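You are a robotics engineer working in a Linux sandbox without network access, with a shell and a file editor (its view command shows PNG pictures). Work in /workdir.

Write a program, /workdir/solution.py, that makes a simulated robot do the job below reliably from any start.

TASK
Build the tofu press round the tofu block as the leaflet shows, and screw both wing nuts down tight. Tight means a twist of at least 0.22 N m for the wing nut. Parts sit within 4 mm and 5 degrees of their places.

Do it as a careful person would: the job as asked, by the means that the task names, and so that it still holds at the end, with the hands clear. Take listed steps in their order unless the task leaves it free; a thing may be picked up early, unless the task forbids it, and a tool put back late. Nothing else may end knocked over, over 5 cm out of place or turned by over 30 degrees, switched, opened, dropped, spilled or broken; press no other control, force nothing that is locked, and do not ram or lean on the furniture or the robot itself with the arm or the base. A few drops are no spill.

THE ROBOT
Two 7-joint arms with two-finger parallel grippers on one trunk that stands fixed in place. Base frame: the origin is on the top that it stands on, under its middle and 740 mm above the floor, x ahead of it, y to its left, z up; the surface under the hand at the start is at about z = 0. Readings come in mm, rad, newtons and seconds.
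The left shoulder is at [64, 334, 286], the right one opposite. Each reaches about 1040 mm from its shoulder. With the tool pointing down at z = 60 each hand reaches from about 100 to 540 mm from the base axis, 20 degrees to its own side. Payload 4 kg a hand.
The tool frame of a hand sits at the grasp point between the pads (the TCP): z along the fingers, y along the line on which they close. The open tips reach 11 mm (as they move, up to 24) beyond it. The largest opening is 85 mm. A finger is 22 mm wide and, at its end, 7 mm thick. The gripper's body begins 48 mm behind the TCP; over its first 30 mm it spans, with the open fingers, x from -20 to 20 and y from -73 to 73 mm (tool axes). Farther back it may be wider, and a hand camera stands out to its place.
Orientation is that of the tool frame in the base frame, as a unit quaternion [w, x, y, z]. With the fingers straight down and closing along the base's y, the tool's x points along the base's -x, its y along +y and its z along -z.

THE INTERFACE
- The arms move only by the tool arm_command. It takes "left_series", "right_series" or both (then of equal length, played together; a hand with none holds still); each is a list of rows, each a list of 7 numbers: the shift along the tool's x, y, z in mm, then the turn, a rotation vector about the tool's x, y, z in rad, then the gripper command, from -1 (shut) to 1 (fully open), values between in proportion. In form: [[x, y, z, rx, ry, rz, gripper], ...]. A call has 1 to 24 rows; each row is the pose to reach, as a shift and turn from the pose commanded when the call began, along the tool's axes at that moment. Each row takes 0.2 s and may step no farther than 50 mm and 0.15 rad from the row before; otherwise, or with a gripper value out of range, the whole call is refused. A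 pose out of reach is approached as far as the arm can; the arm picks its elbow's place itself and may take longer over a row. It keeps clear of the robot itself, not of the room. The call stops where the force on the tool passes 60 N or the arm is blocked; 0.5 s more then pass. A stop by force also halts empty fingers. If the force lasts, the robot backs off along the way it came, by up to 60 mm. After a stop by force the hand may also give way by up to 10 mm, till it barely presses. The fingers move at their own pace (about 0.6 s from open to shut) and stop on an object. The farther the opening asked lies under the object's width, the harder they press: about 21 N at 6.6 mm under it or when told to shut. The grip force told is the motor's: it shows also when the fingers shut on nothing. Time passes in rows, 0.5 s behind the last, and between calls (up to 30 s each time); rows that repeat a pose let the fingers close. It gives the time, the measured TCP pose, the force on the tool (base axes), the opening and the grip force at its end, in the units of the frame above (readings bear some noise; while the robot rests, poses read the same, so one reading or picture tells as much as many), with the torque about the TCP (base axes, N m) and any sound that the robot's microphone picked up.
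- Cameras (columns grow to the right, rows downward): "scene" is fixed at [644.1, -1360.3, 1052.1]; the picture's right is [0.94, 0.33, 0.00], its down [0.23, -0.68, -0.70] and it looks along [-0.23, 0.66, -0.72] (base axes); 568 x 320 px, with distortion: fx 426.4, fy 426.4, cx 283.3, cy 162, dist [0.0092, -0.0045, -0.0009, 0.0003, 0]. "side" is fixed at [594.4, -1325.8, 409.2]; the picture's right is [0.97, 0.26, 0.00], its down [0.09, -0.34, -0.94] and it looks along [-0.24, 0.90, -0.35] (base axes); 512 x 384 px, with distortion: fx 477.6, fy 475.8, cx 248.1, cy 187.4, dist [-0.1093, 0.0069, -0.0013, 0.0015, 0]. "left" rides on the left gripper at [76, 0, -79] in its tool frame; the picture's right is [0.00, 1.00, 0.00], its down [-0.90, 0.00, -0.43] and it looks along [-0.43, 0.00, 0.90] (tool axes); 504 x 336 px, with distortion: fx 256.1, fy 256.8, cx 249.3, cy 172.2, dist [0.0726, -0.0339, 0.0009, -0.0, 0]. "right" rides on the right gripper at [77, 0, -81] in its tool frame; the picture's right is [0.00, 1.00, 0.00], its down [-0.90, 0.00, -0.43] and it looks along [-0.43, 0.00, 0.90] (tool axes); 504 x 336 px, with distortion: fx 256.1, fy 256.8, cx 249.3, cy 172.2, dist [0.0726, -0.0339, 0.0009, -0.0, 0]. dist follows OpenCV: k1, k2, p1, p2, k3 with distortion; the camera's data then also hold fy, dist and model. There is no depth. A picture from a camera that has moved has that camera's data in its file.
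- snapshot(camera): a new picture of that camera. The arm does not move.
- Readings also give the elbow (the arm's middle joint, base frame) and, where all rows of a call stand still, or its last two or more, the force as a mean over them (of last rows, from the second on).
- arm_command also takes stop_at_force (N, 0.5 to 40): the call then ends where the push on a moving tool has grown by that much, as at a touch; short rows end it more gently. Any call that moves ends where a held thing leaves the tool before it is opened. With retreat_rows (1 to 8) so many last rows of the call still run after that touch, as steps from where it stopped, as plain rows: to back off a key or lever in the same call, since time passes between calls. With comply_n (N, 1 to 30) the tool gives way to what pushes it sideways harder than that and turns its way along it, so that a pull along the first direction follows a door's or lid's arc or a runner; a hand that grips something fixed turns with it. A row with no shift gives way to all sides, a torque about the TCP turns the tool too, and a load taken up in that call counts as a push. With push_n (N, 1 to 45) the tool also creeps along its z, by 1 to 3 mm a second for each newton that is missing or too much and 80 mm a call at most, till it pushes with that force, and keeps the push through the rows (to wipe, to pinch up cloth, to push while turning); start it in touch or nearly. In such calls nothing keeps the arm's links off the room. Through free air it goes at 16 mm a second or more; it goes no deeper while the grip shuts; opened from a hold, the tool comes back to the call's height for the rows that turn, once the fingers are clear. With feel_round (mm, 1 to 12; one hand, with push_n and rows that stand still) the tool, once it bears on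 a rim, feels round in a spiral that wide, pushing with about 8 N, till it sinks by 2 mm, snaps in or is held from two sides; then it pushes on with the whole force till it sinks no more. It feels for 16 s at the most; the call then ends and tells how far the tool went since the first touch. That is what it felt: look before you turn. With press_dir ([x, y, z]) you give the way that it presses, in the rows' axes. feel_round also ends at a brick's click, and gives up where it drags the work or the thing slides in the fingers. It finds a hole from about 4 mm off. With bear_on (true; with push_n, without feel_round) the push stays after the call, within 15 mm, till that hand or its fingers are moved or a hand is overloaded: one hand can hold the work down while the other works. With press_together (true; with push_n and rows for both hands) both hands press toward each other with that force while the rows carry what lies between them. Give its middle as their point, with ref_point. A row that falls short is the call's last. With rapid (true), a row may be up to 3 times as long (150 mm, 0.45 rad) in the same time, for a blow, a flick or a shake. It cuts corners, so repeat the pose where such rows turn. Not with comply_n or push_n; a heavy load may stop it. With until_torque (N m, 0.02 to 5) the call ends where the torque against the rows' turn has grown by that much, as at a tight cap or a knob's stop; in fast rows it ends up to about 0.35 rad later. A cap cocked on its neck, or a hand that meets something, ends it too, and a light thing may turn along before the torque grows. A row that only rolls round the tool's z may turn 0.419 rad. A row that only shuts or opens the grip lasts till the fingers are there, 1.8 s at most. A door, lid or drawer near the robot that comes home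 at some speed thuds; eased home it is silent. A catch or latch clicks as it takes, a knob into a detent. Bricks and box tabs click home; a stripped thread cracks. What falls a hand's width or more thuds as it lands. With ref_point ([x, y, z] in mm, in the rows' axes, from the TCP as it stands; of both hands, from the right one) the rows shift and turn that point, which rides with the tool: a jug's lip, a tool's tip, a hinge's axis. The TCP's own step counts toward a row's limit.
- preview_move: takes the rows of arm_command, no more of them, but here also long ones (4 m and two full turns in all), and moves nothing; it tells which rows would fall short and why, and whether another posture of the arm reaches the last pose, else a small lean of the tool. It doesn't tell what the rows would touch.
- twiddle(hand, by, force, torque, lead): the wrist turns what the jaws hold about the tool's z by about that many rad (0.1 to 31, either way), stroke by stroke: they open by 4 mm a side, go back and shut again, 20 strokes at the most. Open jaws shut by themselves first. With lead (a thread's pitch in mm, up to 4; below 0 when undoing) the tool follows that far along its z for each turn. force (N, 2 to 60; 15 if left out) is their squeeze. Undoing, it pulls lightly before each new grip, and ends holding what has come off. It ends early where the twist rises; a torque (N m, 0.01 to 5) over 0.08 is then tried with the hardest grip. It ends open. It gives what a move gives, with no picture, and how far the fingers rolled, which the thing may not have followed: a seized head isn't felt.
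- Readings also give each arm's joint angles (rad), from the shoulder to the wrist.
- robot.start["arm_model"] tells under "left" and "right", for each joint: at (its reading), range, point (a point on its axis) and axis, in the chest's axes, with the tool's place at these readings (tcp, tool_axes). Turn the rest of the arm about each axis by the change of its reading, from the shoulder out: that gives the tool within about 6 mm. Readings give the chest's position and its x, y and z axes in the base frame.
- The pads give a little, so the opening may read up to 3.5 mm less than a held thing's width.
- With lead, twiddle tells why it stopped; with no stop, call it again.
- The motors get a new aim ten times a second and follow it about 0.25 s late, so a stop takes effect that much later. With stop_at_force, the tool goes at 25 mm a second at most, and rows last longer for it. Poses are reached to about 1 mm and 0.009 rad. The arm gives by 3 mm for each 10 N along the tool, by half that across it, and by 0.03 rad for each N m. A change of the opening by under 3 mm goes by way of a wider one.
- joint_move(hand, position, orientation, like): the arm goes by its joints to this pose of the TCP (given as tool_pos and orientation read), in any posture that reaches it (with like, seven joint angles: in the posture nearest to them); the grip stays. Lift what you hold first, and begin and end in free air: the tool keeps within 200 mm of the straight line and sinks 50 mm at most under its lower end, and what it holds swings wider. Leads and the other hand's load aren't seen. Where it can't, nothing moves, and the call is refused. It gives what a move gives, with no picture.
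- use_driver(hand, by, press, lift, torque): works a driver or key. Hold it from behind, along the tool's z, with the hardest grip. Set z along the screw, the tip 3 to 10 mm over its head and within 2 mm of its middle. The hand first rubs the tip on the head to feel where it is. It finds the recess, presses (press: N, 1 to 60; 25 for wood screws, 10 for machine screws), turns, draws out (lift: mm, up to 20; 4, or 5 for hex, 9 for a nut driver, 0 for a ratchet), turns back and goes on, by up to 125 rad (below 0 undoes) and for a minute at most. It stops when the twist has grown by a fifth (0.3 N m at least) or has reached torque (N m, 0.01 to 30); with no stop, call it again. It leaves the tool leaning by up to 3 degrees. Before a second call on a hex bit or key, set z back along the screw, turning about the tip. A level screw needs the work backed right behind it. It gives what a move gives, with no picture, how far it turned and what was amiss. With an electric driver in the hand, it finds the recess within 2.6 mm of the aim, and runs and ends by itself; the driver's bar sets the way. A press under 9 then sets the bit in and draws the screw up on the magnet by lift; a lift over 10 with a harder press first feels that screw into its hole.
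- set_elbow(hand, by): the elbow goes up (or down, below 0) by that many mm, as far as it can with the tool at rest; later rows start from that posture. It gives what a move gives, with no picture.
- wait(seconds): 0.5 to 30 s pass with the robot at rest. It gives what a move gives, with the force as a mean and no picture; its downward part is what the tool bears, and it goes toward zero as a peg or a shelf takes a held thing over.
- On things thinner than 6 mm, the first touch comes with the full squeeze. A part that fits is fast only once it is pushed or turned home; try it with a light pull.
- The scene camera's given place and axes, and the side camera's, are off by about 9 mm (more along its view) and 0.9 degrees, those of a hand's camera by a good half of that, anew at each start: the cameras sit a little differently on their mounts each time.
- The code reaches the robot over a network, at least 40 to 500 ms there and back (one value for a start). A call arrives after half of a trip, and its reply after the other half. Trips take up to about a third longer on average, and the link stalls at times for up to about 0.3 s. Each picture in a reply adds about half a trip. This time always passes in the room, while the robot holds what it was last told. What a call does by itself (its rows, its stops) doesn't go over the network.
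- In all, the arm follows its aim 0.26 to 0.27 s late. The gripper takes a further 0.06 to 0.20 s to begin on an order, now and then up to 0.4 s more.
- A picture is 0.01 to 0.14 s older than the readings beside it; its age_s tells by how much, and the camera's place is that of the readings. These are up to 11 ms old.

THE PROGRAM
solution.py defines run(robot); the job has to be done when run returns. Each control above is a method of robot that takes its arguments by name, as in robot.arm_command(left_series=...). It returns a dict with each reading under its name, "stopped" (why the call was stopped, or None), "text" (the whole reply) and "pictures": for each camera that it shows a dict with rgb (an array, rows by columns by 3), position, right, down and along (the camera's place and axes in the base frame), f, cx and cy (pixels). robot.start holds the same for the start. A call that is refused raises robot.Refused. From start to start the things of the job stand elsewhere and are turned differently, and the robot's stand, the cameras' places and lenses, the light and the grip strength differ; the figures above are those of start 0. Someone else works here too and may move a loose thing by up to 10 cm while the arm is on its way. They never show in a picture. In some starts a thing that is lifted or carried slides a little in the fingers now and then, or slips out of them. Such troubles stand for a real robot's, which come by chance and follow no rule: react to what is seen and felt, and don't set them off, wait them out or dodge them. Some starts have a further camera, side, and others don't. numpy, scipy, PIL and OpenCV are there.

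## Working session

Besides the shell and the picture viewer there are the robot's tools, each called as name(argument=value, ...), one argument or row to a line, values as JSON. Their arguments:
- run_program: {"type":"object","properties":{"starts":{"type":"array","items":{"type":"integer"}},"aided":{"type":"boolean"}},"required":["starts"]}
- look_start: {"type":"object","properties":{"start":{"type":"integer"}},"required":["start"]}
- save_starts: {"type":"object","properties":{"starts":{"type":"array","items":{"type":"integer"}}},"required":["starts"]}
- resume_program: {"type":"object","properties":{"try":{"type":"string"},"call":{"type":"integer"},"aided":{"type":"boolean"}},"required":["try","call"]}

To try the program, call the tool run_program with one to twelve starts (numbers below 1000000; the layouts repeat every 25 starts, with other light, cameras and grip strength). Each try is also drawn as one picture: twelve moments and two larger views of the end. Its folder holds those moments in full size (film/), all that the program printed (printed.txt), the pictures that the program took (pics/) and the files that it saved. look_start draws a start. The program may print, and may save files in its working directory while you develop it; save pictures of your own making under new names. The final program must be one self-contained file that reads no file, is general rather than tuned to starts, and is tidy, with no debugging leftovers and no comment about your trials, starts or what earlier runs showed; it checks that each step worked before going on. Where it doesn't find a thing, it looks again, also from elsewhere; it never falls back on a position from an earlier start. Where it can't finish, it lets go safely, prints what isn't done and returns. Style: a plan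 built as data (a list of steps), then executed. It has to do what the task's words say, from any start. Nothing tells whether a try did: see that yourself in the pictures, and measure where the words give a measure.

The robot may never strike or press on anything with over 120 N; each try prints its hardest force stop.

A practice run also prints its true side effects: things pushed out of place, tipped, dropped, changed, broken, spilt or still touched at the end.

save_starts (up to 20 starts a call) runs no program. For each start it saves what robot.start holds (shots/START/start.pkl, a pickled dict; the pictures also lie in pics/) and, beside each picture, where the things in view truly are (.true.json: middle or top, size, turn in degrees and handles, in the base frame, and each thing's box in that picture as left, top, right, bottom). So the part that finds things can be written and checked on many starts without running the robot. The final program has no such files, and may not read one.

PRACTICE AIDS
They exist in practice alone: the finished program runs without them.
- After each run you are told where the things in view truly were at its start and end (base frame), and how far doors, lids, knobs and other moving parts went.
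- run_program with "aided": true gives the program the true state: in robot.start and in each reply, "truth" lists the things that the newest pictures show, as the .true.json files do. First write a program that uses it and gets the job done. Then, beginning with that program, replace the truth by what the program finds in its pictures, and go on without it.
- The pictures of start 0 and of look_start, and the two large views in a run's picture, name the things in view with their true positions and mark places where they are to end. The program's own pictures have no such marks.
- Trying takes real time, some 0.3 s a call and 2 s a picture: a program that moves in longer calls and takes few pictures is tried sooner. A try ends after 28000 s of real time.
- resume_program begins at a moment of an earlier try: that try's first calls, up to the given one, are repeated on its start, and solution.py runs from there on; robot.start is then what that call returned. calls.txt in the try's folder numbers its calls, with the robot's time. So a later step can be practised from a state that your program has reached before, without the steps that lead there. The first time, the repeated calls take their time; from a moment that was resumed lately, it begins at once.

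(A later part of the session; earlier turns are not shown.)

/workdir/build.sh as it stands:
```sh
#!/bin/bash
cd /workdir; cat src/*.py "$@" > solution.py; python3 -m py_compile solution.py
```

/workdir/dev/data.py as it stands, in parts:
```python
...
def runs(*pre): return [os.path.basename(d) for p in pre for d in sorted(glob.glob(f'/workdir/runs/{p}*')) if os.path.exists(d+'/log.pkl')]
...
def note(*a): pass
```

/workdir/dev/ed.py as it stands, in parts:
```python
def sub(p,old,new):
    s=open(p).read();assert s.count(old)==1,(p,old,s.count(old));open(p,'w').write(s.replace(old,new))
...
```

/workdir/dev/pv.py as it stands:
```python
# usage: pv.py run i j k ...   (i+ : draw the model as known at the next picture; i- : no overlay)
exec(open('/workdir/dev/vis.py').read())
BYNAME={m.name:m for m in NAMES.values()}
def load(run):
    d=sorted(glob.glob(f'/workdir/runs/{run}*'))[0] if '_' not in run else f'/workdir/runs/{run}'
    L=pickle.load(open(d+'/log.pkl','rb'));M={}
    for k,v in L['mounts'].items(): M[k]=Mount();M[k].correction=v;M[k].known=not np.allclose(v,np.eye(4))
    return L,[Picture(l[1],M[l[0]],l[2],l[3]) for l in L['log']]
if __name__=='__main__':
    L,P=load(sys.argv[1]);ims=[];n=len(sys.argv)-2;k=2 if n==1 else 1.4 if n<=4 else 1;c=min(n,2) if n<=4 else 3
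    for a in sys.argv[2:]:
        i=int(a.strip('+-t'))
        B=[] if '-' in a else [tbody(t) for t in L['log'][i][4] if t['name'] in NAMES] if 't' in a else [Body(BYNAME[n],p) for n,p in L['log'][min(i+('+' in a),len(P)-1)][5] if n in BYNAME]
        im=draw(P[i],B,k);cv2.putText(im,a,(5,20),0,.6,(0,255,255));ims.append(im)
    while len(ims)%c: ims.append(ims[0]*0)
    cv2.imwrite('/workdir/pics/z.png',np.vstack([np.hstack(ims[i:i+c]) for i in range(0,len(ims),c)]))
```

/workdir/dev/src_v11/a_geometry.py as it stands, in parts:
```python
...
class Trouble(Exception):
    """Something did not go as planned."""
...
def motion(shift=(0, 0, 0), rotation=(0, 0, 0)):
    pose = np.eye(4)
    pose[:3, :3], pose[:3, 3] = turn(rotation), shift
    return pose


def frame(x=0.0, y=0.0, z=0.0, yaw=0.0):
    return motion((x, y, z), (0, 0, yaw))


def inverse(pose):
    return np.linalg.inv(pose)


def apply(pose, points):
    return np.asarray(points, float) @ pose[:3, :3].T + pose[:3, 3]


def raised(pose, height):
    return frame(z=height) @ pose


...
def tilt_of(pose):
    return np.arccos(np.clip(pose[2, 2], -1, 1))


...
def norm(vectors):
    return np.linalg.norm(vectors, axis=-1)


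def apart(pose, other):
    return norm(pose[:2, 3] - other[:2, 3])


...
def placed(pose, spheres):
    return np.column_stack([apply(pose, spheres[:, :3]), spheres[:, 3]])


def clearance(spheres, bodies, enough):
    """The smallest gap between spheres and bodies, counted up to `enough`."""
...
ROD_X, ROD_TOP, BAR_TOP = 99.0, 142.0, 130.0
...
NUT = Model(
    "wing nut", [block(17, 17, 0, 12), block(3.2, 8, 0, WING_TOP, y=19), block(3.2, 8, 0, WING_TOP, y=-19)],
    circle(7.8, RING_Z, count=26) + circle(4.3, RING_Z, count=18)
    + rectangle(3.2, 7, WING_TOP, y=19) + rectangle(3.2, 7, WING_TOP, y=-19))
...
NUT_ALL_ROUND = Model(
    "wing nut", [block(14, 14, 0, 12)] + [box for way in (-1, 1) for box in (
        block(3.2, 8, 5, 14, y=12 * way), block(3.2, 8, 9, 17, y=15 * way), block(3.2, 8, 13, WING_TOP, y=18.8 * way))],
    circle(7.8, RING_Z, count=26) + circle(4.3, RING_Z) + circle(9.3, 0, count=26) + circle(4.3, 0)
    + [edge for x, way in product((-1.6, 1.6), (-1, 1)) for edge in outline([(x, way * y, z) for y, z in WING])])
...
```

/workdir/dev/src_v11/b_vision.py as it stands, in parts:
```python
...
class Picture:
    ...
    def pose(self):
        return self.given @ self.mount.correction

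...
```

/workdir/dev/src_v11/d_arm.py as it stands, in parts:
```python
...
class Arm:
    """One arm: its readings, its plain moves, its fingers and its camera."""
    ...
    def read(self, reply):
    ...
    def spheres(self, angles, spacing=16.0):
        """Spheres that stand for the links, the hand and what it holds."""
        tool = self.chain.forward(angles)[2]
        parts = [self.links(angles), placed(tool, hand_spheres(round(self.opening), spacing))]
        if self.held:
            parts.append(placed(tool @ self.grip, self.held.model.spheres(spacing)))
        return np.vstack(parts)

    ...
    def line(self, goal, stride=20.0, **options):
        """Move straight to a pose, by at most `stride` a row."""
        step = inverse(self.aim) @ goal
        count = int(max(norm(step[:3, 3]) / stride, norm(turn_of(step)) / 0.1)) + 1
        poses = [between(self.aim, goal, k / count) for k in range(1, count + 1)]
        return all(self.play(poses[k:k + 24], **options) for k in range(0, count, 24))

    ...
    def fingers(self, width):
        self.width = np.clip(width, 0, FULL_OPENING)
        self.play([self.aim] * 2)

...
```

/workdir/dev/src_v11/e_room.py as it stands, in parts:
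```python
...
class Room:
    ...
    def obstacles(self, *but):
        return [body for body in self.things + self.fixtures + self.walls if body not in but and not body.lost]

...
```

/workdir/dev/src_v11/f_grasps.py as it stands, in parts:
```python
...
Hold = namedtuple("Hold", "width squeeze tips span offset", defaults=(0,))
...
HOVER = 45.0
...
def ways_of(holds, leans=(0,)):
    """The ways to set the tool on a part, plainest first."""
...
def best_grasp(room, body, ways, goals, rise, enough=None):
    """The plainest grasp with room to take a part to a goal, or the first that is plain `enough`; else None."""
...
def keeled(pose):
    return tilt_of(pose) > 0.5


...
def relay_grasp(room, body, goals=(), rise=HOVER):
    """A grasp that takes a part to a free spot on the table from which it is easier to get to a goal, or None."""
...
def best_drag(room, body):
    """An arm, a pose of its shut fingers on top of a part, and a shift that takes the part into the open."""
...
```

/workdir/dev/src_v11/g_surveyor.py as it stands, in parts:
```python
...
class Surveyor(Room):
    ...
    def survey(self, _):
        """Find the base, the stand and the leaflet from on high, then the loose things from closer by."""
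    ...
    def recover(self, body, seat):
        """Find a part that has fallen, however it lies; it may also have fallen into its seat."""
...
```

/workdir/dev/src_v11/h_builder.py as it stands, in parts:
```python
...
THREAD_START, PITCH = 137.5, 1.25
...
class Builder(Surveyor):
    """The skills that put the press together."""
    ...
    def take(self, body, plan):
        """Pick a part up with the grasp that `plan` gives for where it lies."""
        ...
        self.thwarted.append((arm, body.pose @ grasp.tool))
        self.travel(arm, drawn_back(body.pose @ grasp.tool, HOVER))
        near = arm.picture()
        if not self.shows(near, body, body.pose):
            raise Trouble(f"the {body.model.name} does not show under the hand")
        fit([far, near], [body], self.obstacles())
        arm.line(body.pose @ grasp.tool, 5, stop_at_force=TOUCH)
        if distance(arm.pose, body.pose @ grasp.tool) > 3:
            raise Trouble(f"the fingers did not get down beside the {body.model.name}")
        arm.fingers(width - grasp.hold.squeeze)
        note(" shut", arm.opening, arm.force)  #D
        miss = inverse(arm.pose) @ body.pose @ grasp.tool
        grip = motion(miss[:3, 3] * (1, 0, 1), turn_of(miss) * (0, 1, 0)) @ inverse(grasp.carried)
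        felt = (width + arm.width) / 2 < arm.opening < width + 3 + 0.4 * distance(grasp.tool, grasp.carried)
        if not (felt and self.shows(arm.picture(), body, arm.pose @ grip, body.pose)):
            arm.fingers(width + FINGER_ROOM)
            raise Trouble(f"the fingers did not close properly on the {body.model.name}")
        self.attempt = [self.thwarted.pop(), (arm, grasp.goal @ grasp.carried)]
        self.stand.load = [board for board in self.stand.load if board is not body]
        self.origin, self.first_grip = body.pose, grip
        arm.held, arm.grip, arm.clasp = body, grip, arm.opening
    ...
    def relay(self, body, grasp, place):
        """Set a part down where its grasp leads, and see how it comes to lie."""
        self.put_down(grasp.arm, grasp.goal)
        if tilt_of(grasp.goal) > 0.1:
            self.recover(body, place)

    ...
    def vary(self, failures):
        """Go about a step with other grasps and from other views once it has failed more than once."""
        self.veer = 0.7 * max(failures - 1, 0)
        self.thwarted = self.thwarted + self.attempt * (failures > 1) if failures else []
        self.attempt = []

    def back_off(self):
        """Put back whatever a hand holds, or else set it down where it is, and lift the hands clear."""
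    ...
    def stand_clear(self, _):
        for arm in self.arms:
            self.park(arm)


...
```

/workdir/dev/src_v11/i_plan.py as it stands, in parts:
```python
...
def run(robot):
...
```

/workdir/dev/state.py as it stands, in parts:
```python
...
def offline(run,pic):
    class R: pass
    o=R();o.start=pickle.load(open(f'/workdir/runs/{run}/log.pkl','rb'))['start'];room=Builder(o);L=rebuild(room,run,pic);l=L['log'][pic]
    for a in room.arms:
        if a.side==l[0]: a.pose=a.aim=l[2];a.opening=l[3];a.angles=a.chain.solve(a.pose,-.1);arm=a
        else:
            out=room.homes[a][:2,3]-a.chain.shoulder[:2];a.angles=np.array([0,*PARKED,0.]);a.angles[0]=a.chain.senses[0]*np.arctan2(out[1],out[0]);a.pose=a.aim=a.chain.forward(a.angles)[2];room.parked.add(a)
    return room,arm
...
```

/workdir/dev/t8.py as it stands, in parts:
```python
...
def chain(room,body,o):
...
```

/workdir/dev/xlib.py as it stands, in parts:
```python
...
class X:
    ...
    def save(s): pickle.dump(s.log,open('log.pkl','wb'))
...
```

```bash
cd /workdir && cat src/g_surveyor.py; grep -l "wing nut slipped" runs/*/printed.txt | xargs grep -c "wing nut slipped"
```

```text
# --------------------------------------------------------------- surveying

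NUDGED = (2, 2, 1e-3, 1e-6, 1e-6, 0.02)
ANY_HEIGHT = (5, 5, 5, 1e-6, 1e-6, 0.1)
LEANING = (1, 1, 1, 0.1, 0.01, 0.01)
LOOSE_THINGS = (BAR, LID, TOFU, DRAIN, SAUCER, NUT, NUT)
CLOSE_LOOK = 230.0
CLEARLY = 0.62          # so much of a body's edges has to show


class Surveyor(Room):
    """Finds out where things are, and finds them again when they have moved."""

    def __init__(self, robot):
        super().__init__(robot)
        self.base = self.stand = None
        self.spots = []                     # points well inside the table's edges

    def panorama(self, arm, middle):
        """Pictures all round from high over the table."""
        self.park(self.other(arm))
        outward = middle[:2] - arm.chain.shoulder[:2]
        spot = arm.chain.shoulder[:2] + outward / norm(outward) * np.clip(norm(outward) - 60, 320, 450)
        angles = arm.chain.solve(frame(*spot, 410, np.arctan2(outward[1], outward[0]) + np.pi / 2) @ FINGERS_DOWN)
        pictures = []
        for roll in np.linspace(1, -1, 4) * np.copysign(2.4, arm.angles[6]):
            posture = np.append(angles[:6], roll)
            if self.free(arm, arm.angles, posture):
                self.parked.discard(arm)
                self.swing(arm, posture)
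                pictures.append(arm.picture())
        return pictures

    def add(self, pictures, model, centre, radius=650):
        body = find(pictures, model, self.obstacles(), centre, radius) if pictures else None
        if body:
            self.things += [body, *body.load]
        note(" found", model.name, body and show(body.pose), [d[:2] for d in DEBUG]); DEBUG.clear()  #D
        return body

    def measure_table(self, pictures, leaflet):
        """Find how far the table goes, and keep the arms from going beyond its back and its ends."""
        grid = grid_round((0, 0), 900, 20)
        bare = plan_view(pictures, [picture.unblocked for picture in pictures], NOT_TABLE, apply(self.base.pose, grid))
        cells = grid[cv2.erode(np.uint8(bare < -0.3), np.ones((3, 3), np.uint8)) > 0]
        cells = np.vstack([cells, apply(inverse(self.base.pose) @ leaflet.pose, LEAFLET.corners[::2])])
        shoulders = apply(inverse(self.base.pose), [arm.chain.shoulder for arm in self.arms])
        for yaw in (-np.pi / 2, 0, np.pi / 2):
            outward = frame(yaw=yaw)[:3, 1]
            edge = max((cells @ outward).max() + 20, (shoulders @ outward).max() + 75)
            self.walls.append(Body(WALL, self.base.pose @ frame(*outward * edge, yaw)))
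            note(" wall", edge)  #D
        inside = ((grid >= cells.min(0) + 80) & (grid <= cells.max(0) - 80))[..., :2].all(2)
        self.spots = apply(self.base.pose, grid[::2, ::2][inside[::2, ::2]])

    def survey(self, _):
        """Find the base, the stand and the leaflet from on high, then the loose things from closer by."""
        middle = np.mean([pose[:3, 3] for pose in self.homes.values()], 0)
        for arm in self.arms:
            arm.line(self.lifted(arm, arm.pose, arm.angles, 340)[0])
        for share, arm in product((0, 0.6), self.arms):
            self.things, self.walls, arm.mount = [], [], Mount()
            pictures = self.panorama(arm, middle + share * (self.homes[arm][:3, 3] - middle))
            self.base, self.stand = (self.add(pictures, model, middle) for model in (BASE, STAND))
            if self.base and self.stand:
                calibrate(pictures, [self.base, self.stand], self.obstacles())
                leaflet = self.add(pictures, LEAFLET, middle)
                if leaflet:
                    break
            arm.mount = Mount()
        else:
            raise Trouble("the base, the stand and the leaflet are not all in sight")
        if (inverse(self.base.pose) @ leaflet.pose)[1, 3] < 0:
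            self.base.move(self.base.pose @ frame(yaw=np.pi))
        self.measure_table(pictures + [Picture(self.robot.start["pictures"]["scene"], Mount())], leaflet)
        pictures = self.learn_mount(arm, pictures)
        for model in LOOSE_THINGS:
            if not self.add(pictures, model, self.base.pose[:3, 3]) and model is not SAUCER:
                self.search(model)

    def learn_mount(self, arm, pictures=()):
        """Find where an arm's camera truly sits, from views of the base and the stand. Gives the pictures."""
        towards = self.stand.pose[:3, 3] - self.base.pose[:3, 3]
        heading = np.arctan2(towards[1], towards[0])
        views = ((-0.25, 300, -0.5, 0.1), (0.7, 330, 0, 0.45), (-0.15, 330, 0.5, 0.3), (0.6, 290, 1, 0.1))
        pictures = list(pictures)
        for share, reach, side, tilt in views:
            target = self.base.pose[:3, 3] + share * towards + (0, 0, 20)
            pictures.append(self.look(arm, target, reach, heading + side * np.pi, tilt))
        agreed = self.reconcile(pictures, arm.mount)
        note(" mount", arm.side, show(arm.mount.correction), show(self.base.pose), support(pictures, self.base, self.obstacles()))  #D
        if not agreed:
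            arm.mount = Mount()
            raise Trouble(f"the pictures of the {arm.side} camera do not agree")
        return pictures

    def reconcile(self, pictures, mount):
        """Calibrate a mount, from several first guesses if need be. Tells whether the pictures then agree."""
        def assume(correction, base, stand):
            mount.correction = correction
            self.base.move(base)
            self.stand.move(stand)

        first = best = mount.correction, self.base.pose, self.stand.pose
        agreement = CLEARLY
        for depth in (0, 14, -14):
            assume(first[0] @ frame(z=depth), *first[1:])
            with suppress(Trouble):
                calibrate(pictures, [self.base, self.stand], self.obstacles())
                if (seen := support(pictures, self.base, self.obstacles())) > agreement:
                    agreement, best = seen, (mount.correction, self.base.pose, self.stand.pose)
            if agreement > 0.78:
                break
        assume(*best)
        return best is not first

    def trusted(self, arm):
        """The arm, once its camera can be trusted."""
        if not arm.mount.known:
            self.learn_mount(arm)
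        return arm

    def watcher(self, target):
        """An arm that is ready to look at a point."""
        arm = self.trusted(min(self.arms, key=lambda arm: norm(arm.chain.shoulder - target) - 150 * arm.mount.known
                               + 100 * (arm in self.parked)))
        if arm.width < FULL_OPENING:
            arm.fingers(FULL_OPENING)
        return arm

    def sweep(self, centre, spacing):
        """Points all over the table, outward from a given one."""
        targets = [np.append(centre[:2], 0)]
        for spot in sorted(self.spots, key=lambda spot: norm(spot - targets[0])):
            if all(norm(spot - target) > spacing for target in targets):
                targets.append(spot)
        return targets

    def search(self, model):
        """Look over the table, from changing sides, till a thing shows that stands on it."""
        for turned, target in product((0, 2.1), self.sweep(self.base.pose[:3, 3], 270)):
            inward = self.base.pose[:3, 3] - target
            with suppress(Trouble):
                picture = self.look(self.watcher(target), target, 340, np.arctan2(inward[1], inward[0]) + turned)
                if self.add([picture], model, target, 330):
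                    return

    def look_round(self, target, heading, tilt):
        """Pictures of a point from three sides."""
        arm, pictures = self.watcher(target), []
        for turned in (0, 2.1, -2.1):
            with suppress(Trouble):
                pictures.append(self.look(arm, target, 280, heading + turned, tilt))
        return pictures

    def recover(self, body, seat):
        """Find a part that has fallen, however it lies; it may also have fallen into its seat."""
        for carrier in (self.base, self.stand):
            carrier.load = [part for part in carrier.load if not part.lost]
        for target in self.sweep(body.middle(), 190)[:12]:
            pictures = self.look_round(target + (0, 0, 30), yaw_of(self.base.pose) - np.pi / 2, -0.05)
            for thing in (self.base, self.stand):
                if norm(thing.pose[:3, 3] - target) < 200:
                    self.follow(pictures, thing)
            self.walls_stand(pictures)
            others = [*self.obstacles(body), self.table]
            pose = find_fallen(pictures, body.model, others, target, 170, [seat]) if pictures else None
            if pose is not None:
                target = Body(body.model, pose).middle()
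                pictures = self.look_round(target, yaw_of(pose) + np.pi / 2, -0.25) + pictures[:1]
                pose = find_fallen(pictures, body.model, others, target, 25, [pose])
            if pose is not None:
                top = (0, 0, 1) + 0.2 * body.pose[:3, 2]
                body.pose, body.lost = pose, False
                if body.model in (DRAIN, TOFU, BAR) and pose[:3, 2] @ top < 0:
                    body.pose = pose @ motion((0, 0, body.model.height), (np.pi, 0, 0))
                if tilt_of(body.pose) < (0.2 if body.model is NUT else 0.025):
                    body.pose = levelled(body.pose)
                    fit(pictures, [body], self.obstacles(), ANY_HEIGHT)
                return
        body.lost = True
        raise Trouble(f"the {body.model.name} is nowhere to be seen")

    def walls_stand(self, pictures):
        """Whether the long boards in the press stand upright; one that is seen to lean counts as loose again."""
        load = self.base.load
        if not any(part.model is SHORT for part in load):
            self.base.load = [part for part in load if not (part.model is LONG and self.leans(pictures, part))]
        return self.base.load == load

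    def leans(self, pictures, board):
        """Whether the pictures show that a board has tipped in its groove; if so, it gets that pose."""
        upright, others = board.pose, self.obstacles()
        plain = max(support(pictures, board, others), CLEARLY)
        guesses = [upright @ motion(rotation=(roll, 0, 0)) for roll in (-0.28, 0.28, -0.2, 0.2)]
        if plain < 0.8 and best_fit(pictures, board, others, guesses, LEANING) > plain and tilt_of(board.pose) > 0.12:
            note("NOTE wall leans", show(inverse(upright) @ board.pose))  #D
            return True
        board.pose = upright
        return False

    def follow(self, pictures, body):
        """Bring a body's pose up to date from pictures. Tells whether it shows there, or else is hidden there."""
        others, last = self.obstacles(body, *body.load), body.pose
        if sum(len(points) for _, points, *_ in sightings(pictures, body, others)) < 25:
            note("NOTE hidden", body.model.name)  #D
            return True
        fit(pictures, [body], others, NUDGED)
        seen, near = support(pictures, body, others), body.pose
        if seen < 0.75:
            snap(pictures, body, others, 15, 0.1)
            fit(pictures, [body], others)
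            if support(pictures, body, others) < seen + 0.1:
                body.move(near)
            seen = support(pictures, body, others)
        note("  follow", body.model.name, show(inverse(last) @ body.pose)[[0, 1, 5]], round(seen, 2))  #D
        if seen < 0.55:
            body.move(last)
        return seen >= 0.55

    def recognise(self, picture, body):
        """Find a body in a picture, where it was or wherever near there on the table it has been put."""
        others, last = self.obstacles(body, *body.load), body.pose
        on_table = body.model in LOOKS and last[2, 3] < 6 and tilt_of(last) < 0.01
        found = on_table and find([picture], body.model, others, last[:3, 3], 260)
        note("  recognise", body.model.name, found and show(inverse(body.pose) @ found.pose), [d[:2] for d in DEBUG]); DEBUG.clear()  #D
        if found:
            flipped = body.model is not STAND and abs(yaw_of(inverse(last) @ found.pose)) > np.pi / 2
            body.move(found.pose @ frame(yaw=np.pi * flipped))
        elif best_fit([picture], body, others, [last], ON_TABLE) < 0.7:
            body.move(last)
            return False
        return True

    def locate(self, arm, body):
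        """Look closely at a thing, from other sides if need be. Gives the picture that shows it."""
        for heading, reach in ((None, 1), (yaw_of(body.pose) + 2.1, 1.2), (yaw_of(body.pose) - 1, 1.4)):
            picture = self.look(arm, body.middle(), reach * CLOSE_LOOK, heading)
            if body in self.stand.load and not self.follow([picture], self.stand):
                self.recognise(picture, self.stand)
            if self.recognise(picture, body):
                return picture
        body.lost = body is not self.base
        raise Trouble(f"the {body.model.name} is not where it was")


runs/027_start421/printed.txt:1
runs/029_start330/printed.txt:1
runs/029_start342/printed.txt:1
runs/036_start724/printed.txt:1
runs/038_start815/printed.txt:1
runs/044_start947/printed.txt:3
```

```bash
cd /workdir && cat dev/t8.py | head -40; cat dev/data.py | head -30; ls runs | grep -E "start(22|122|47|72|97|147|422|622|722|822|947|347|447|747|847)$"; cat dev/logged.py
```

```text
# offline grasp planning for fallen parts: t8.py 025 | t8.py 026:303:40 ...
exec(open('/workdir/dev/data.py').read())
def chain(room,body,o):
    m=body.model;st=[s for s in PLAN if s.model is m and not any(b.model is m and apart(b.pose,room.base.pose@s.seat)<3 and b is not body for b in room.things)][0];t0=time.time()
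    goals=[room.base.pose@st.seat@frame(yaw=y) for y in(np.arange(12)*np.pi/6 if m is NUT else(0,np.pi))];rise=max(st.hover+15,HOVER)
    o+=f' {m.name[:5]} tilt {np.degrees(tilt_of(body.pose)):.0f} z {body.middle()[2]:.0f}:';deg=lambda T:round(180-np.degrees(tilt_of(T)))
    for _ in range(5):
        direct=lambda:best_grasp(room,body,ways_of(HOLDS[m]),goals,rise)
        g=not keeled(body.pose) and direct() or relay_grasp(room,body,goals,rise) or direct()
        if not g: o+=' STUCK';break
        a=g.arm;b=room.other(a);out=room.homes[b][:2,3]-b.chain.shoulder[:2];b.angles=np.array([b.chain.senses[0]*np.arctan2(out[1],out[0]),*PARKED,0.])
        a.held,a.grip,a.opening=body,inverse(g.carried),g.hold.width;s=raised(body.pose@g.tool,HOVER);q=a.chain.solve(s,0)
        ok=q is not None and room.route(a,s,q,raised(g.goal@g.carried,HOVER));a.held=None
        o+=f' {a.side[0]} w{g.hold.width:.0f} {deg(body.pose@g.tool)}>{deg(g.goal@g.carried)} rest{180-deg(g.goal)} c{g.cost:.1f}{"" if ok else " NOROUTE"};';body.pose=g.goal
        if any(g.goal is x for x in goals): break
        if m in SELF_RIGHTING and tilt_of(g.goal)<.9: body.pose=frame(*g.goal[:2,3],0,yaw_of(g.goal))
    return o+f' {time.time()-t0:.0f}s'
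def one(run):
    if ':' in run:
        r,s,p=run.split(':');room,arm=offline(f'{r}_start{s}',int(p));B=room.base.pose
        odd=[b for b in room.things if b.model in HOLDS and (tilt_of(b.pose)>.03 or b.pose[2,3]>8) and not any(s.model is b.model and sits_at(b,B@s.seat) for s in PLAN)]
        return chain(room,odd[0],run)
    out=[]
    for pic,(name,pose) in sorted(pickle.load(open(f'/tmp/fallen_{run}.pkl','rb')).items()):
        m=NAMES[name]
        if tilt_of(pose)<.06 and pose[2,3]<8: continue
        room,arm=offline(run,pic);body=Body(m,pose);room.things.append(body)
        if m in(DRAIN,TOFU,BAR) and tilt_of(pose)>np.pi/2: body.pose=pose@motion((0,0,m.height),(np.pi,0,0))
        out.append(chain(room,body,f'{run[9:]} p{pic}'))
    return '\n'.join(out)
from multiprocessing import Pool
for o in Pool(2).imap(one,[x for a in sys.argv[1:] for x in ([a] if ':' in a else runs(a))]): print(o,flush=True)
exec(open('/workdir/dev/pv.py').read().split("if __name__")[0])
sys.path.insert(0,'/workdir/dev');from lay import truth
import os
def layout(run): return [tbody(t) for t in truth(int(run.split('start')[1])%25) if t['name'] in NAMES]
def runs(*pre): return [os.path.basename(d) for p in pre for d in sorted(glob.glob(f'/workdir/runs/{p}*')) if os.path.exists(d+'/log.pkl')]
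exec(open('/workdir/dev/state.py').read())
def note(*a): pass
015_start122
020_start22
025_start22
027_start422
034_start622
044_start947
_run=run;_init=Builder.__init__;ROOM=[]
def _keep(self,robot): _init(self,robot);ROOM.append(self)
Builder.__init__=_keep
def _pic(self):
    r=self.robot.snapshot(camera=self.side);d=r['pictures'][self.side]
    LOG.append((self.side,d,self.pose,self.opening,r.get('truth'),[(b.model.name,b.pose) for b in ROOM[0].things],self.held and (self.held.model.name,ROOM[0].first_grip)));return Picture(d,self.mount,self.pose,self.opening)
Arm.picture=_pic
def run(robot):
    t0=time.process_time()
    try: _run(Spy(robot))
    except Exception: note('CRASH',traceback.format_exc())
    finally:
        note('cpu',round(time.process_time()-t0))
        pickle.dump(dict(log=LOG,start=robot.start,mounts={a.side:a.mount.correction for a in ROOM[0].arms}),open('log.pkl','wb'));open('notes.txt','w').write('\n'.join(NOTES)+'\n')
```

```bash
cd /workdir && cat > dev/t11.py <<'E'
# offline: second nut at random places on / beside the built press
exec(open('/workdir/dev/t8.py').read().split('def one(')[0])
def setup(run):
    n=len(pickle.load(open(f'/workdir/runs/{run}/log.pkl','rb'))['log'])
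    room,arm=offline(run,n-1);B=room.base.pose
    body=min((b for b in room.things if b.model is NUT),key=lambda b:apart(b.pose,B@frame(-ROD_X,0,130)))
    room.base.load=[b for b in room.base.load if b is not body]
    return room,body,B
def poses(room,body,B,rng,n):
    for k in range(n):
        r=motion(rotation=(0,1.9*(k%2),0));r=raised(r,-apply(r,NUT_ALL_ROUND.edges[:,:3])[:,2].min())
        while 1:
            p=B@frame(rng.uniform(-114,114),rng.uniform(-62,62),22,rng.uniform(0,7))@r
            if clearance(placed(raised(p,1.5),NUT_ALL_ROUND.spheres(6.)),room.obstacles(body),.3)>=.3: break
        yield p
def one(run):
    room,body,B=setup(run);rng=np.random.default_rng(int(run[-3:]))
    for p in poses(room,body,B,rng,4):
        body.pose=p;o=chain(room,body,f'{run[-3:]} {(inverse(B)@p)[:2,3].round()} ')
        if ': STUCK' in o:
            try: a,pose,shift=best_drag(room,body);o+=f' drag {a.side} {(shift@B[:3,:3]).round()}'
            except Trouble: o+=' NODRAG'
        print(o,flush=True)
if __name__=='__main__':
    from multiprocessing import Pool
    Pool(2).map(one,runs('034')[int(sys.argv[1]):int(sys.argv[2])],1)
E
export OMP_NUM_THREADS=1; time timeout 560 python dev/t11.py 4 12
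```

```text
612 [-102.  -40.]  wing  tilt 0 z 33: STUCK 8s drag left [-80.   0.   0.]
612 [-94. -58.]  wing  tilt 109 z 30: STUCK 5s drag left [ 57. -57.  -0.]
610 [-94.  27.]  wing  tilt 0 z 33: STUCK 11s NODRAG
610 [-110.  -28.]  wing  tilt 109 z 30: STUCK 4s NODRAG
610 [-104.  -60.]  wing  tilt 0 z 33: l w46 37>37 rest0 c2.7; 0s
610 [91. 43.]  wing  tilt 109 z 30: STUCK 3s drag right [-31.  74.   0.]
613 [-105.  -61.]  wing  tilt 0 z 33: r w18 15>15 rest0 c6.0; 0s
613 [-79.  61.]  wing  tilt 109 z 30: STUCK 4s drag right [-80.   0.  -0.]
612 [-92. -44.]  wing  tilt 0 z 33: STUCK 6s NODRAG
612 [-88.  47.]  wing  tilt 109 z 30: STUCK 5s drag right [-74. -31.  -0.]
617 [-110.  -33.]  wing  tilt 0 z 33: l w18 30>30 rest0 c10.2; 1s
613 [-32. -60.]  wing  tilt 0 z 33: STUCK 10s drag right [ 57. -57.   0.]
613 [-109.   24.]  wing  tilt 109 z 30: l w46 37>60 rest11 c13.0; r w46 7>7 rest0 c0.6; 1s
617 [107. -18.]  wing  tilt 109 z 30: STUCK 3s drag right [ 57. -57.   0.]
617 [93. 39.]  wing  tilt 0 z 33: r w3 15>15 rest0 c16.3; 1s
617 [ 96. -55.]  wing  tilt 109 z 30: STUCK 2s drag right [-57. -57.   0.]
621 [86. 60.]  wing  tilt 0 z 33: r w46 15>15 rest0 c1.1; 0s
621 [-114.   26.]  wing  tilt 109 z 30: r w46 37>60 rest11 c9.6; r w46 22>22 rest0 c1.6; 2s
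621 [112.  43.]  wing  tilt 0 z 33: r w3 7>7 rest0 c12.6; 1s
621 [100. -55.]  wing  tilt 109 z 30: l w46 15>54 rest40 c3.4; l w46 15>15 rest0 c1.6; 2s
620 [ 98. -20.]  wing  tilt 0 z 32: STUCK 6s NODRAG
622 [-2. 58.]  wing  tilt 0 z 33: STUCK 9s drag right [31. 74.  0.]
622 [-104.   35.]  wing  tilt 109 z 30: r w46 37>60 rest11 c9.5; r w46 0>0 rest0 c0.1; 1s
622 [ 97. -60.]  wing  tilt 0 z 33: r w46 37>37 rest0 c4.4; 0s
622 [-109.   61.]  wing  tilt 109 z 30: STUCK 4s drag right [31. 74.  0.]
623 [-103.   47.]  wing  tilt 0 z 33: r w18 15>15 rest0 c6.1; 0s
623 [103. -61.]  wing  tilt 109 z 30: STUCK 3s drag left [-31. -74.   0.]
623 [107. -54.]  wing  tilt 0 z 33: l w46 30>30 rest0 c2.5; 0s
620 [-100.   26.]  wing  tilt 109 z 30: STUCK 3s NODRAG
623 [93. 41.]  wing  tilt 109 z 30: STUCK 4s drag right [-0. 80. -0.]
620 [-18. -60.]  wing  tilt 0 z 32: r w3 23>22 rest0 c23.8; r w46 7>7 rest0 c1.3; 5s
620 [ 98. -22.]  wing  tilt 109 z 30: r w46 37>60 rest11 c11.0; r w46 7>7 rest0 c0.7; 1s
real	1m56.164s
user	3m42.366s
sys	0m0.791s
```

```bash
cd /workdir && grep -c "slipped out" runs/*/printed.txt | grep -v ':0' | sed 's/runs.//;s/.printed.txt//' | tr '\n' ' '; echo; grep -h "slipped out" runs/0[2-4]*/printed.txt | sed 's/.*: the //' | sort | uniq -c; for r in 027_start421 029_start342 036_start724 038_start815; do echo == $r; grep -n -A40 "wing nut slipped" runs/$r/notes.txt | grep -E "grasp|shut|slip|TROUBLE|near" | head -8 | cut -c1-150; done
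```

```text
023_start208:1 023_start210:1 025_start22:2 026_start305:2 026_start312:2 026_start320:1 027_start403:2 027_start410:1 027_start421:2 027_start424:1 029_start330:3 029_start339:2 029_start342:1 034_start608:2 034_start609:2 036_start700:1 036_start701:2 036_start707:2 036_start715:1 036_start718:1 036_start724:2 038_start815:2 039_start908:1 039_start913:1 039_start914:1 041_start351:3 041_start357:1 041_start908:3 042_start352:1 042_start358:2 044_start928:1 044_start937:1 044_start947:3 044_start948:1 
      5 cross bar slipped out of the fingers
     16 drain board slipped out of the fingers
     10 long side board slipped out of the fingers
      4 pressing lid slipped out of the fingers
      6 short end board slipped out of the fingers
      6 tofu block slipped out of the fingers
      8 wing nut slipped out of the fingers
== 027_start421
152:432 p79 TROUBLE the wing nut slipped out of the fingers
157-466 p86  grasp left 0.1 0 46
158-471 p87  near [ 0.    0.09 -0.99] 0.96
159-473 p87  shut 45.9 [-1.   0.   0.7]
160-481 p90  slip [-0.19  0.13  0.18  0.    0.03  0.  ] 0.93 0.93 45.9
== 029_start342
186:531 p98 TROUBLE the wing nut slipped out of the fingers
193-560 p105  grasp left 4.2 15 18
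194-565 p106  near 1.0
195-567 p106  shut 17.2 [0. 0. 0.]
196-568 p107  near 0.97
197-575 p109  slip [ 0.22 -0.07  0.1  -0.01 -0.01  0.02] 0.95 0.95 17.2
== 036_start724
132:324 p71 TROUBLE the wing nut slipped out of the fingers
139-352 p78  grasp left 0.1 0 46
140-357 p79  near 0.94
141-359 p79  shut 45.8 [ 1.  -0.7  0.3]
142-360 p80  near 0.89
143-367 p82  slip [-0.11 -0.05  0.12 -0.01  0.03 -0.01] 0.95 0.95 45.8
169-468 p86  grasp left 0.9 7 46
170-473 p87  near 0.93
== 038_start815
153:418 p77 TROUBLE the wing nut slipped out of the fingers
159-436 p84  grasp left 4.1 15 18
160-441 p85  near 0.98
161-443 p85  shut 17.3 [-0.3 -1.2  0.6]
162-444 p86  near 0.82
163-451 p88  slip [ 0.06 -0.09 -0.04 -0.01  0.01  0.  ] 0.9 0.9 17.3
```

```bash
cd /workdir && python - <<'E'
from PIL import Image
im=Image.new("RGB",(1500,500))
for i,n in enumerate(["490_left","555_left","570_left"]):
    p=Image.open(f"runs/044_start947/pics/{n}.png").convert("RGB").crop((175,160,335,320)).resize((500,500),Image.LANCZOS).point(lambda v:min(255,int(255*(v/255)**.6)))
    im.paste(p,(i*500,0))
im.save("pics/s947c.png")
E
cat dev/inject.py dev/common.py
```

```text
# practice only: let go of some parts on the way (random), or lay them over on the table, then let the program recover
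_travel=Room.travel;PICK={}
def _tr(self,arm,goal,way=None):
    if not PICK:
        rng=PICK['rng']=np.random.default_rng(int(self.robot.start['pictures']['right']['rgb'].sum()))
        for m,how in CHOOSE(rng): PICK[m]=how
        note('NOTE inject',[(m.name,h) for m,h in PICK.items() if m!='rng'])
    if arm.held and arm.held.model in PICK:
        body=arm.held;how=PICK.pop(body.model);rng=PICK['rng']
        if how=='drop':
            top,post=self.route(arm,arm.pose,arm.angles,goal);u=rng.random();step=np.array([0,0,15.])
            if u<.2: arm.line(between(arm.aim,top,5*u))
            elif u>.8: _travel(self,arm,goal);step*=0
            else:
                arm.line(top);q0=arm.angles;self.swing(arm,q0+(u-.2)/.6*(post[0]-q0));step=(goal[:3,3]-self.origin[:3,3])*(1,1,0);step*=rng.uniform(3,15)/norm(step)
            arm.held=None;arm.width=min(85,arm.opening+8);arm.play([frame(*step*i)@arm.aim for i in(1,2,3)])
        else:
            rest=motion(rotation=(0,1.3,0) if body.model is NUT else (.5 if body.model in(LONG,SHORT) else 1.1,0,0))
            def places():
                for s in sorted(self.spots,key=lambda s:norm(s-body.pose[:3,3])):
                    if clearance(np.array([(*s,60 if body.model is NUT else 120)]),self.obstacles(body),5)>=5:
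                        for y,r in product(rng.permutation(8),(rest,inverse(rest))): yield tool_for(arm,frame(*s,y*.8)@raised(r,3-apply(r,body.model.corners)[:,2].min()))
            g=next((g for g,_ in zip(places(),range(600)) if hand_gap(self,arm,body,HOLDS[body.model][0].width+10,g,HOVER)>6 and self.route(arm,arm.pose,arm.angles,g)),None)
            if g is None: note('NOTE no place to lay');return _travel(self,arm,goal,way)
            _travel(self,arm,g);arm.held=None;arm.fingers(60);arm.line(arm.aim@frame(z=-60),8)
        body.lost=True;raise Trouble(f'INJECTED {how} {body.model.name} {body.pose[:3,3].round()}')
    _travel(self,arm,goal,way)
Room.travel=_tr
_rec=Builder.recover
def _re(self,body,seat):
    r=_rec(self,body,seat);T=[t for l in LOG[-3:] for t in l[4] or [] if t['name']==body.model.name]
    if T: t=min(T,key=lambda t:norm(body.middle()-t['centre']));note('NOTE truth off',round(norm(body.middle()-t['centre']),1),'tilt',t['tilt'],'z',t['foot_top_z'])
    return r
Builder.recover=_re
def CHOOSE(rng):
    M=[DRAIN,TOFU,LONG,LONG,SHORT,SHORT,LID,LID,BAR]
    return [(M[rng.integers(9)],'lay'),(NUT,'lay')]
import pickle,time,traceback
np.set_printoptions(suppress=True,linewidth=200)
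NAMES={'press base':BASE,'tofu press leaflet':LEAFLET,'drain board':DRAIN,'tofu block':TOFU,'long side board':LONG,'short end board':SHORT,'pressing lid':LID,'cross bar':BAR,'wing nut':NUT,'board stand':STAND,'oblong saucer':SAUCER}
def tbody(t):
    m=NAMES[t['name']];return Body(m,frame(*t['centre'][:2],t['foot_top_z'][0],np.radians(t['yaw']+(90 if m in(LONG,SHORT,NUT) else 0))))
def show(T): return np.r_[T[:3,3].round(2),np.degrees(turn_of(T)).round(2)]+0.
NOTES=[];CALLS=[0];LOG=[]
def note(*a): NOTES.append(f'{CALLS[0]} p{len(LOG)-1} '+' '.join(map(str,a)))
class Spy:
    def __init__(s,r): s.r=r;s.start=r.start;s.Refused=r.Refused
    def __getattr__(s,n):
        def f(**k):
            CALLS[0]+=1;s.last=getattr(s.r,n)(**k);return s.last
        return f
```

View /workdir/pics/s947c.png

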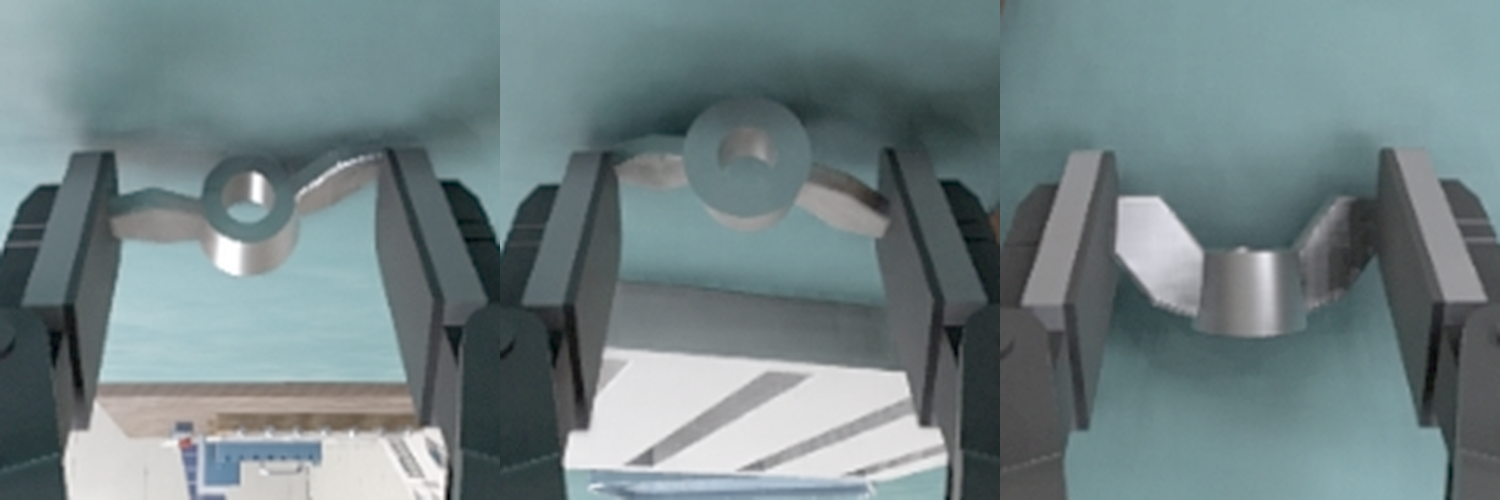

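```bash
cd /workdir && for f in $(grep -l "INJECTED .* wing nut" runs/*/notes.txt) runs/03[0-3]*/notes.txt; do echo == $f; awk '/INJECTED .* wing nut/||FILENAME~/03[0-3]_/{on=1} on&&/screw the/{exit} on' $f | grep -E "grasp|shut|TROUBLE|truth off" | sed 's/\[.*//;s/^[0-9]* p[0-9]* *//;s/NOTE truth off [0-9.]* //' | cut -c1-60 | tr '\n' '|' | cut -c1-600; echo; done
```

```text
== runs/026_start305/notes.txt
TROUBLE INJECTED drop wing nut |tilt 0 z |TROUBLE the right hand has no room to take the wing nut|grasp right 2.5 22 46|shut 45.9 |

== runs/026_start307/notes.txt
TROUBLE INJECTED drop wing nut |tilt 0 z |grasp right 0.6 7 46|shut 46.3 |

== runs/026_start311/notes.txt
TROUBLE INJECTED drop wing nut |tilt 0 z |TROUBLE the right hand has no room to take the wing nut|grasp right 3.2 37 46|shut 45.8 |

== runs/026_start314/notes.txt
TROUBLE INJECTED drop wing nut |tilt 0 z |TROUBLE the left hand has no room to take the wing nut|grasp right 0.1 0 46|shut 45.8 |

== runs/026_start316/notes.txt
TROUBLE INJECTED drop wing nut |tilt 0 z |grasp left 0.0 0 46|shut 45.7 |

== runs/026_start320/notes.txt
TROUBLE INJECTED drop wing nut |tilt 0 z |grasp right 7.8 7L 18|shut 17.3 |grasp right 0.1 0 46|shut 46.0 |

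== runs/029_start335/notes.txt
TROUBLE INJECTED lay wing nut |tilt 97 z |grasp right 4.6 62L 46|shut 45.8 |tilt 0 z |grasp right 0.1 0 46|shut 46.2 |

== runs/030_start330/notes.txt

== runs/031_start339/notes.txt

== runs/032_start330/notes.txt
grasp right 2.9 30 46|shut 45.9 |

== runs/033_start330/notes.txt
grasp right 5.3 179 46|shut 45.9 |TROUBLE the wing nut slipped out of the fingers|grasp right 1.6 157L 46|TROUBLE the wing nut does not show under the hand|grasp right 2.9 30 46|shut 46.0 |
```

```bash
cd /workdir && cat dev/ed.py && python - <<'E'
exec(open('dev/ed.py').read())
sub(H,'''            raise Trouble(f"the fingers did not get down beside the {body.model.name}")
        arm.fingers(width - grasp.hold.squeeze)
''','''            raise Trouble(f"the fingers did not get down beside the {body.model.name}")
        if body.model is NUT and keeled(body.pose):     # one wing lies flat: the tips have to reach right down
            arm.line(raised(arm.aim, -7), 1, stop_at_force=2)
        arm.fingers(width - grasp.hold.squeeze)
''')
E
cat > dev/x8.py <<'E'
# practice only: lay a nut on its side on the table, right it again; alternately with and without feeling for the table
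_line=Arm.line;FEEL=[1]
def _ln(self,goal,stride=20.,**o):
    if not FEEL[0] and stride==1 and o.get('stop_at_force')==2 and self.width>40: return True
    return _line(self,goal,stride,**o)
Arm.line=_ln
def _run(robot):
    room=Builder(robot);room.survey(None);rng=np.random.default_rng(int(robot.start['pictures']['right']['rgb'].sum()))
    body=[b for b in room.things if b.model is NUT][0];seat=room.base.pose@frame(ROD_X,0,THREAD_START);k0=rng.integers(2)
    goals=[seat@frame(yaw=y) for y in np.arange(12)*np.pi/6]
    for k in range(6):
        FEEL[0]=(k+k0)%2;stage='lay';room.vary(0)
        try:
            if body.lost: room.recover(body,seat)
            if not keeled(body.pose):
                spots=[s for s in sorted(room.spots,key=lambda s:norm(s-body.pose[:3,3])) if clearance(np.array([(*s,70)]),room.obstacles(body),5)>=5][:12:3]
                rests=[raised(r,-apply(r,NUT_ALL_ROUND.edges[:,:3])[:,2].min()) for r in(motion(rotation=(0,a,0)) for a in(1.4,-1.4))]
                lay=[frame(*s,y)@r for s in spots for y in rng.uniform(0,7,5) for r in rests]
                g=room.take(body,lambda:best_grasp(room,body,ways_of([Hold(46,12,frame(z=z),0) for z in(6,9)]),lay,HOVER));room.relay(body,g,seat)
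            if not keeled(body.pose): print(k,'not laid');continue
            stage=f'feel {FEEL[0]} tilt {np.degrees(tilt_of(body.pose)):.0f} roll {np.degrees(body.pose[2,1]):.0f}'
            g=room.take(body,lambda:relay_grasp(room,body,goals,HOVER));stage+=f' hand {np.degrees(tilt_of(room.origin@g.tool)):.0f} clasp {g.arm.clasp}'
            room.relay(body,g,seat);print(k,stage,'->',round(np.degrees(tilt_of(body.pose))))
        except Trouble as t:
            print(k,stage,'TROUBLE',t);note('TROUBLE',t);room.back_off()
    room.stand_clear(None)
E
./build.sh dev/common.py dev/logged.py dev/x8.py
cat > /tmp/c.py <<'E'
exec(open('/workdir/dev/data.py').read())
for run in runs('034')[:6]:
    room,arm=offline(run,12);rng=np.random.default_rng(1);body=[b for b in room.things if b.model is NUT][0];t0=time.time()
    spots=[s for s in sorted(room.spots,key=lambda s:norm(s-body.pose[:3,3])) if clearance(np.array([(*s,70)]),room.obstacles(body),5)>=5][:12:3]
    rests=[raised(r,-apply(r,NUT_ALL_ROUND.edges[:,:3])[:,2].min()) for r in(motion(rotation=(0,a,0)) for a in(1.4,-1.4))]
    lay=[frame(*s,y)@r for s in spots for y in rng.uniform(0,7,5) for r in rests]
    g=best_grasp(room,body,ways_of([Hold(46,12,frame(z=z),0) for z in(6,9)]),lay,HOVER);print(run,g and g.cost,time.time()-t0)
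E
OMP_NUM_THREADS=1 python /tmp/c.py
```

```text
def sub(p,old,new):
    s=open(p).read();assert s.count(old)==1,(p,old,s.count(old));open(p,'w').write(s.replace(old,new))
def between(p,a,b,new):
    s=open(p).read();i=s.index(a);j=s.index(b,i) if b else len(s);open(p,'w').write(s[:i]+new+s[j:])
A,B,C,D,E,F,G,H,I=sorted(__import__('glob').glob('/workdir/src/*.py'))[:9]
034_start602 None 0.7148265838623047
034_start603 None 0.20276474952697754
034_start608 None 0.5312600135803223Traceback (most recent call last):
  File "/tmp/c.py", line 3, in <module>
    room,arm=offline(run,12);rng=np.random.default_rng(1);body=[b for b in room.things if b.model is NUT][0];t0=time.time()
                                                               ~~~~~~~~~~~~~~~~~~~~~~~~~~~~~~~~~~~~~~~~~~^^^
IndexError: list index out of range
```

```bash
cd /workdir && sed -i 's/raised(r,-apply(r,NUT_ALL/raised(r,5-apply(r,NUT_ALL/; s/(1.4,-1.4)/(1.45,-1.45)/; s/for z in(6,9)/for z in(6,9,11)/' dev/x8.py /tmp/c.py && sed -i 's/offline(run,12)/offline(run,18)/' /tmp/c.py && OMP_NUM_THREADS=1 python /tmp/c.py
```

```text
034_start602 3.8830694106879604 0.581052303314209
034_start603 None 0.3841063976287842
034_start608 7.412028280642887 0.7758743762969971
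034_start609 5.027816858606762 0.4985477924346924
034_start610 None 0.5843467712402344
034_start612 None 0.37444615364074707
```

```bash
cd /workdir && sed -i 's/\[:12:3\]/[:100:5]/; s/rng.uniform(0,7,5)/rng.uniform(0,7,10)/; s/key=lambda s:norm(s-body.pose\[:3,3\])/key=lambda s:norm(s-room.base.pose[:3,3])/' dev/x8.py /tmp/c.py && sed -i 's/\[:6\]/[:12]/' /tmp/c.py && OMP_NUM_THREADS=1 python /tmp/c.py; ./build.sh dev/common.py dev/logged.py dev/x8.py
```

```text
034_start602 3.871804146532399 2.931805372238159
034_start603 None 0.35699892044067383
034_start608 9.465837153402644 2.227036952972412
034_start609 3.858498851404805 1.0050909519195557
034_start610 3.8118176146234553 0.9142522811889648
034_start612 None 0.20903897285461426
034_start613 3.7943749033878595 1.8400304317474365
034_start617 4.855999371374493 0.856090784072876
034_start620 15.706725597606841 0.43163347244262695
034_start621 3.718988520670159 1.0813324451446533
034_start622 3.8606601146779993 2.17370867729187Traceback (most recent call last):
  File "/tmp/c.py", line 3, in <module>
    room,arm=offline(run,18);rng=np.random.default_rng(1);body=[b for b in room.things if b.model is NUT][0];t0=time.time()
                                                               ~~~~~~~~~~~~~~~~~~~~~~~~~~~~~~~~~~~~~~~~~~^^^
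IndexError: list index out of range
```

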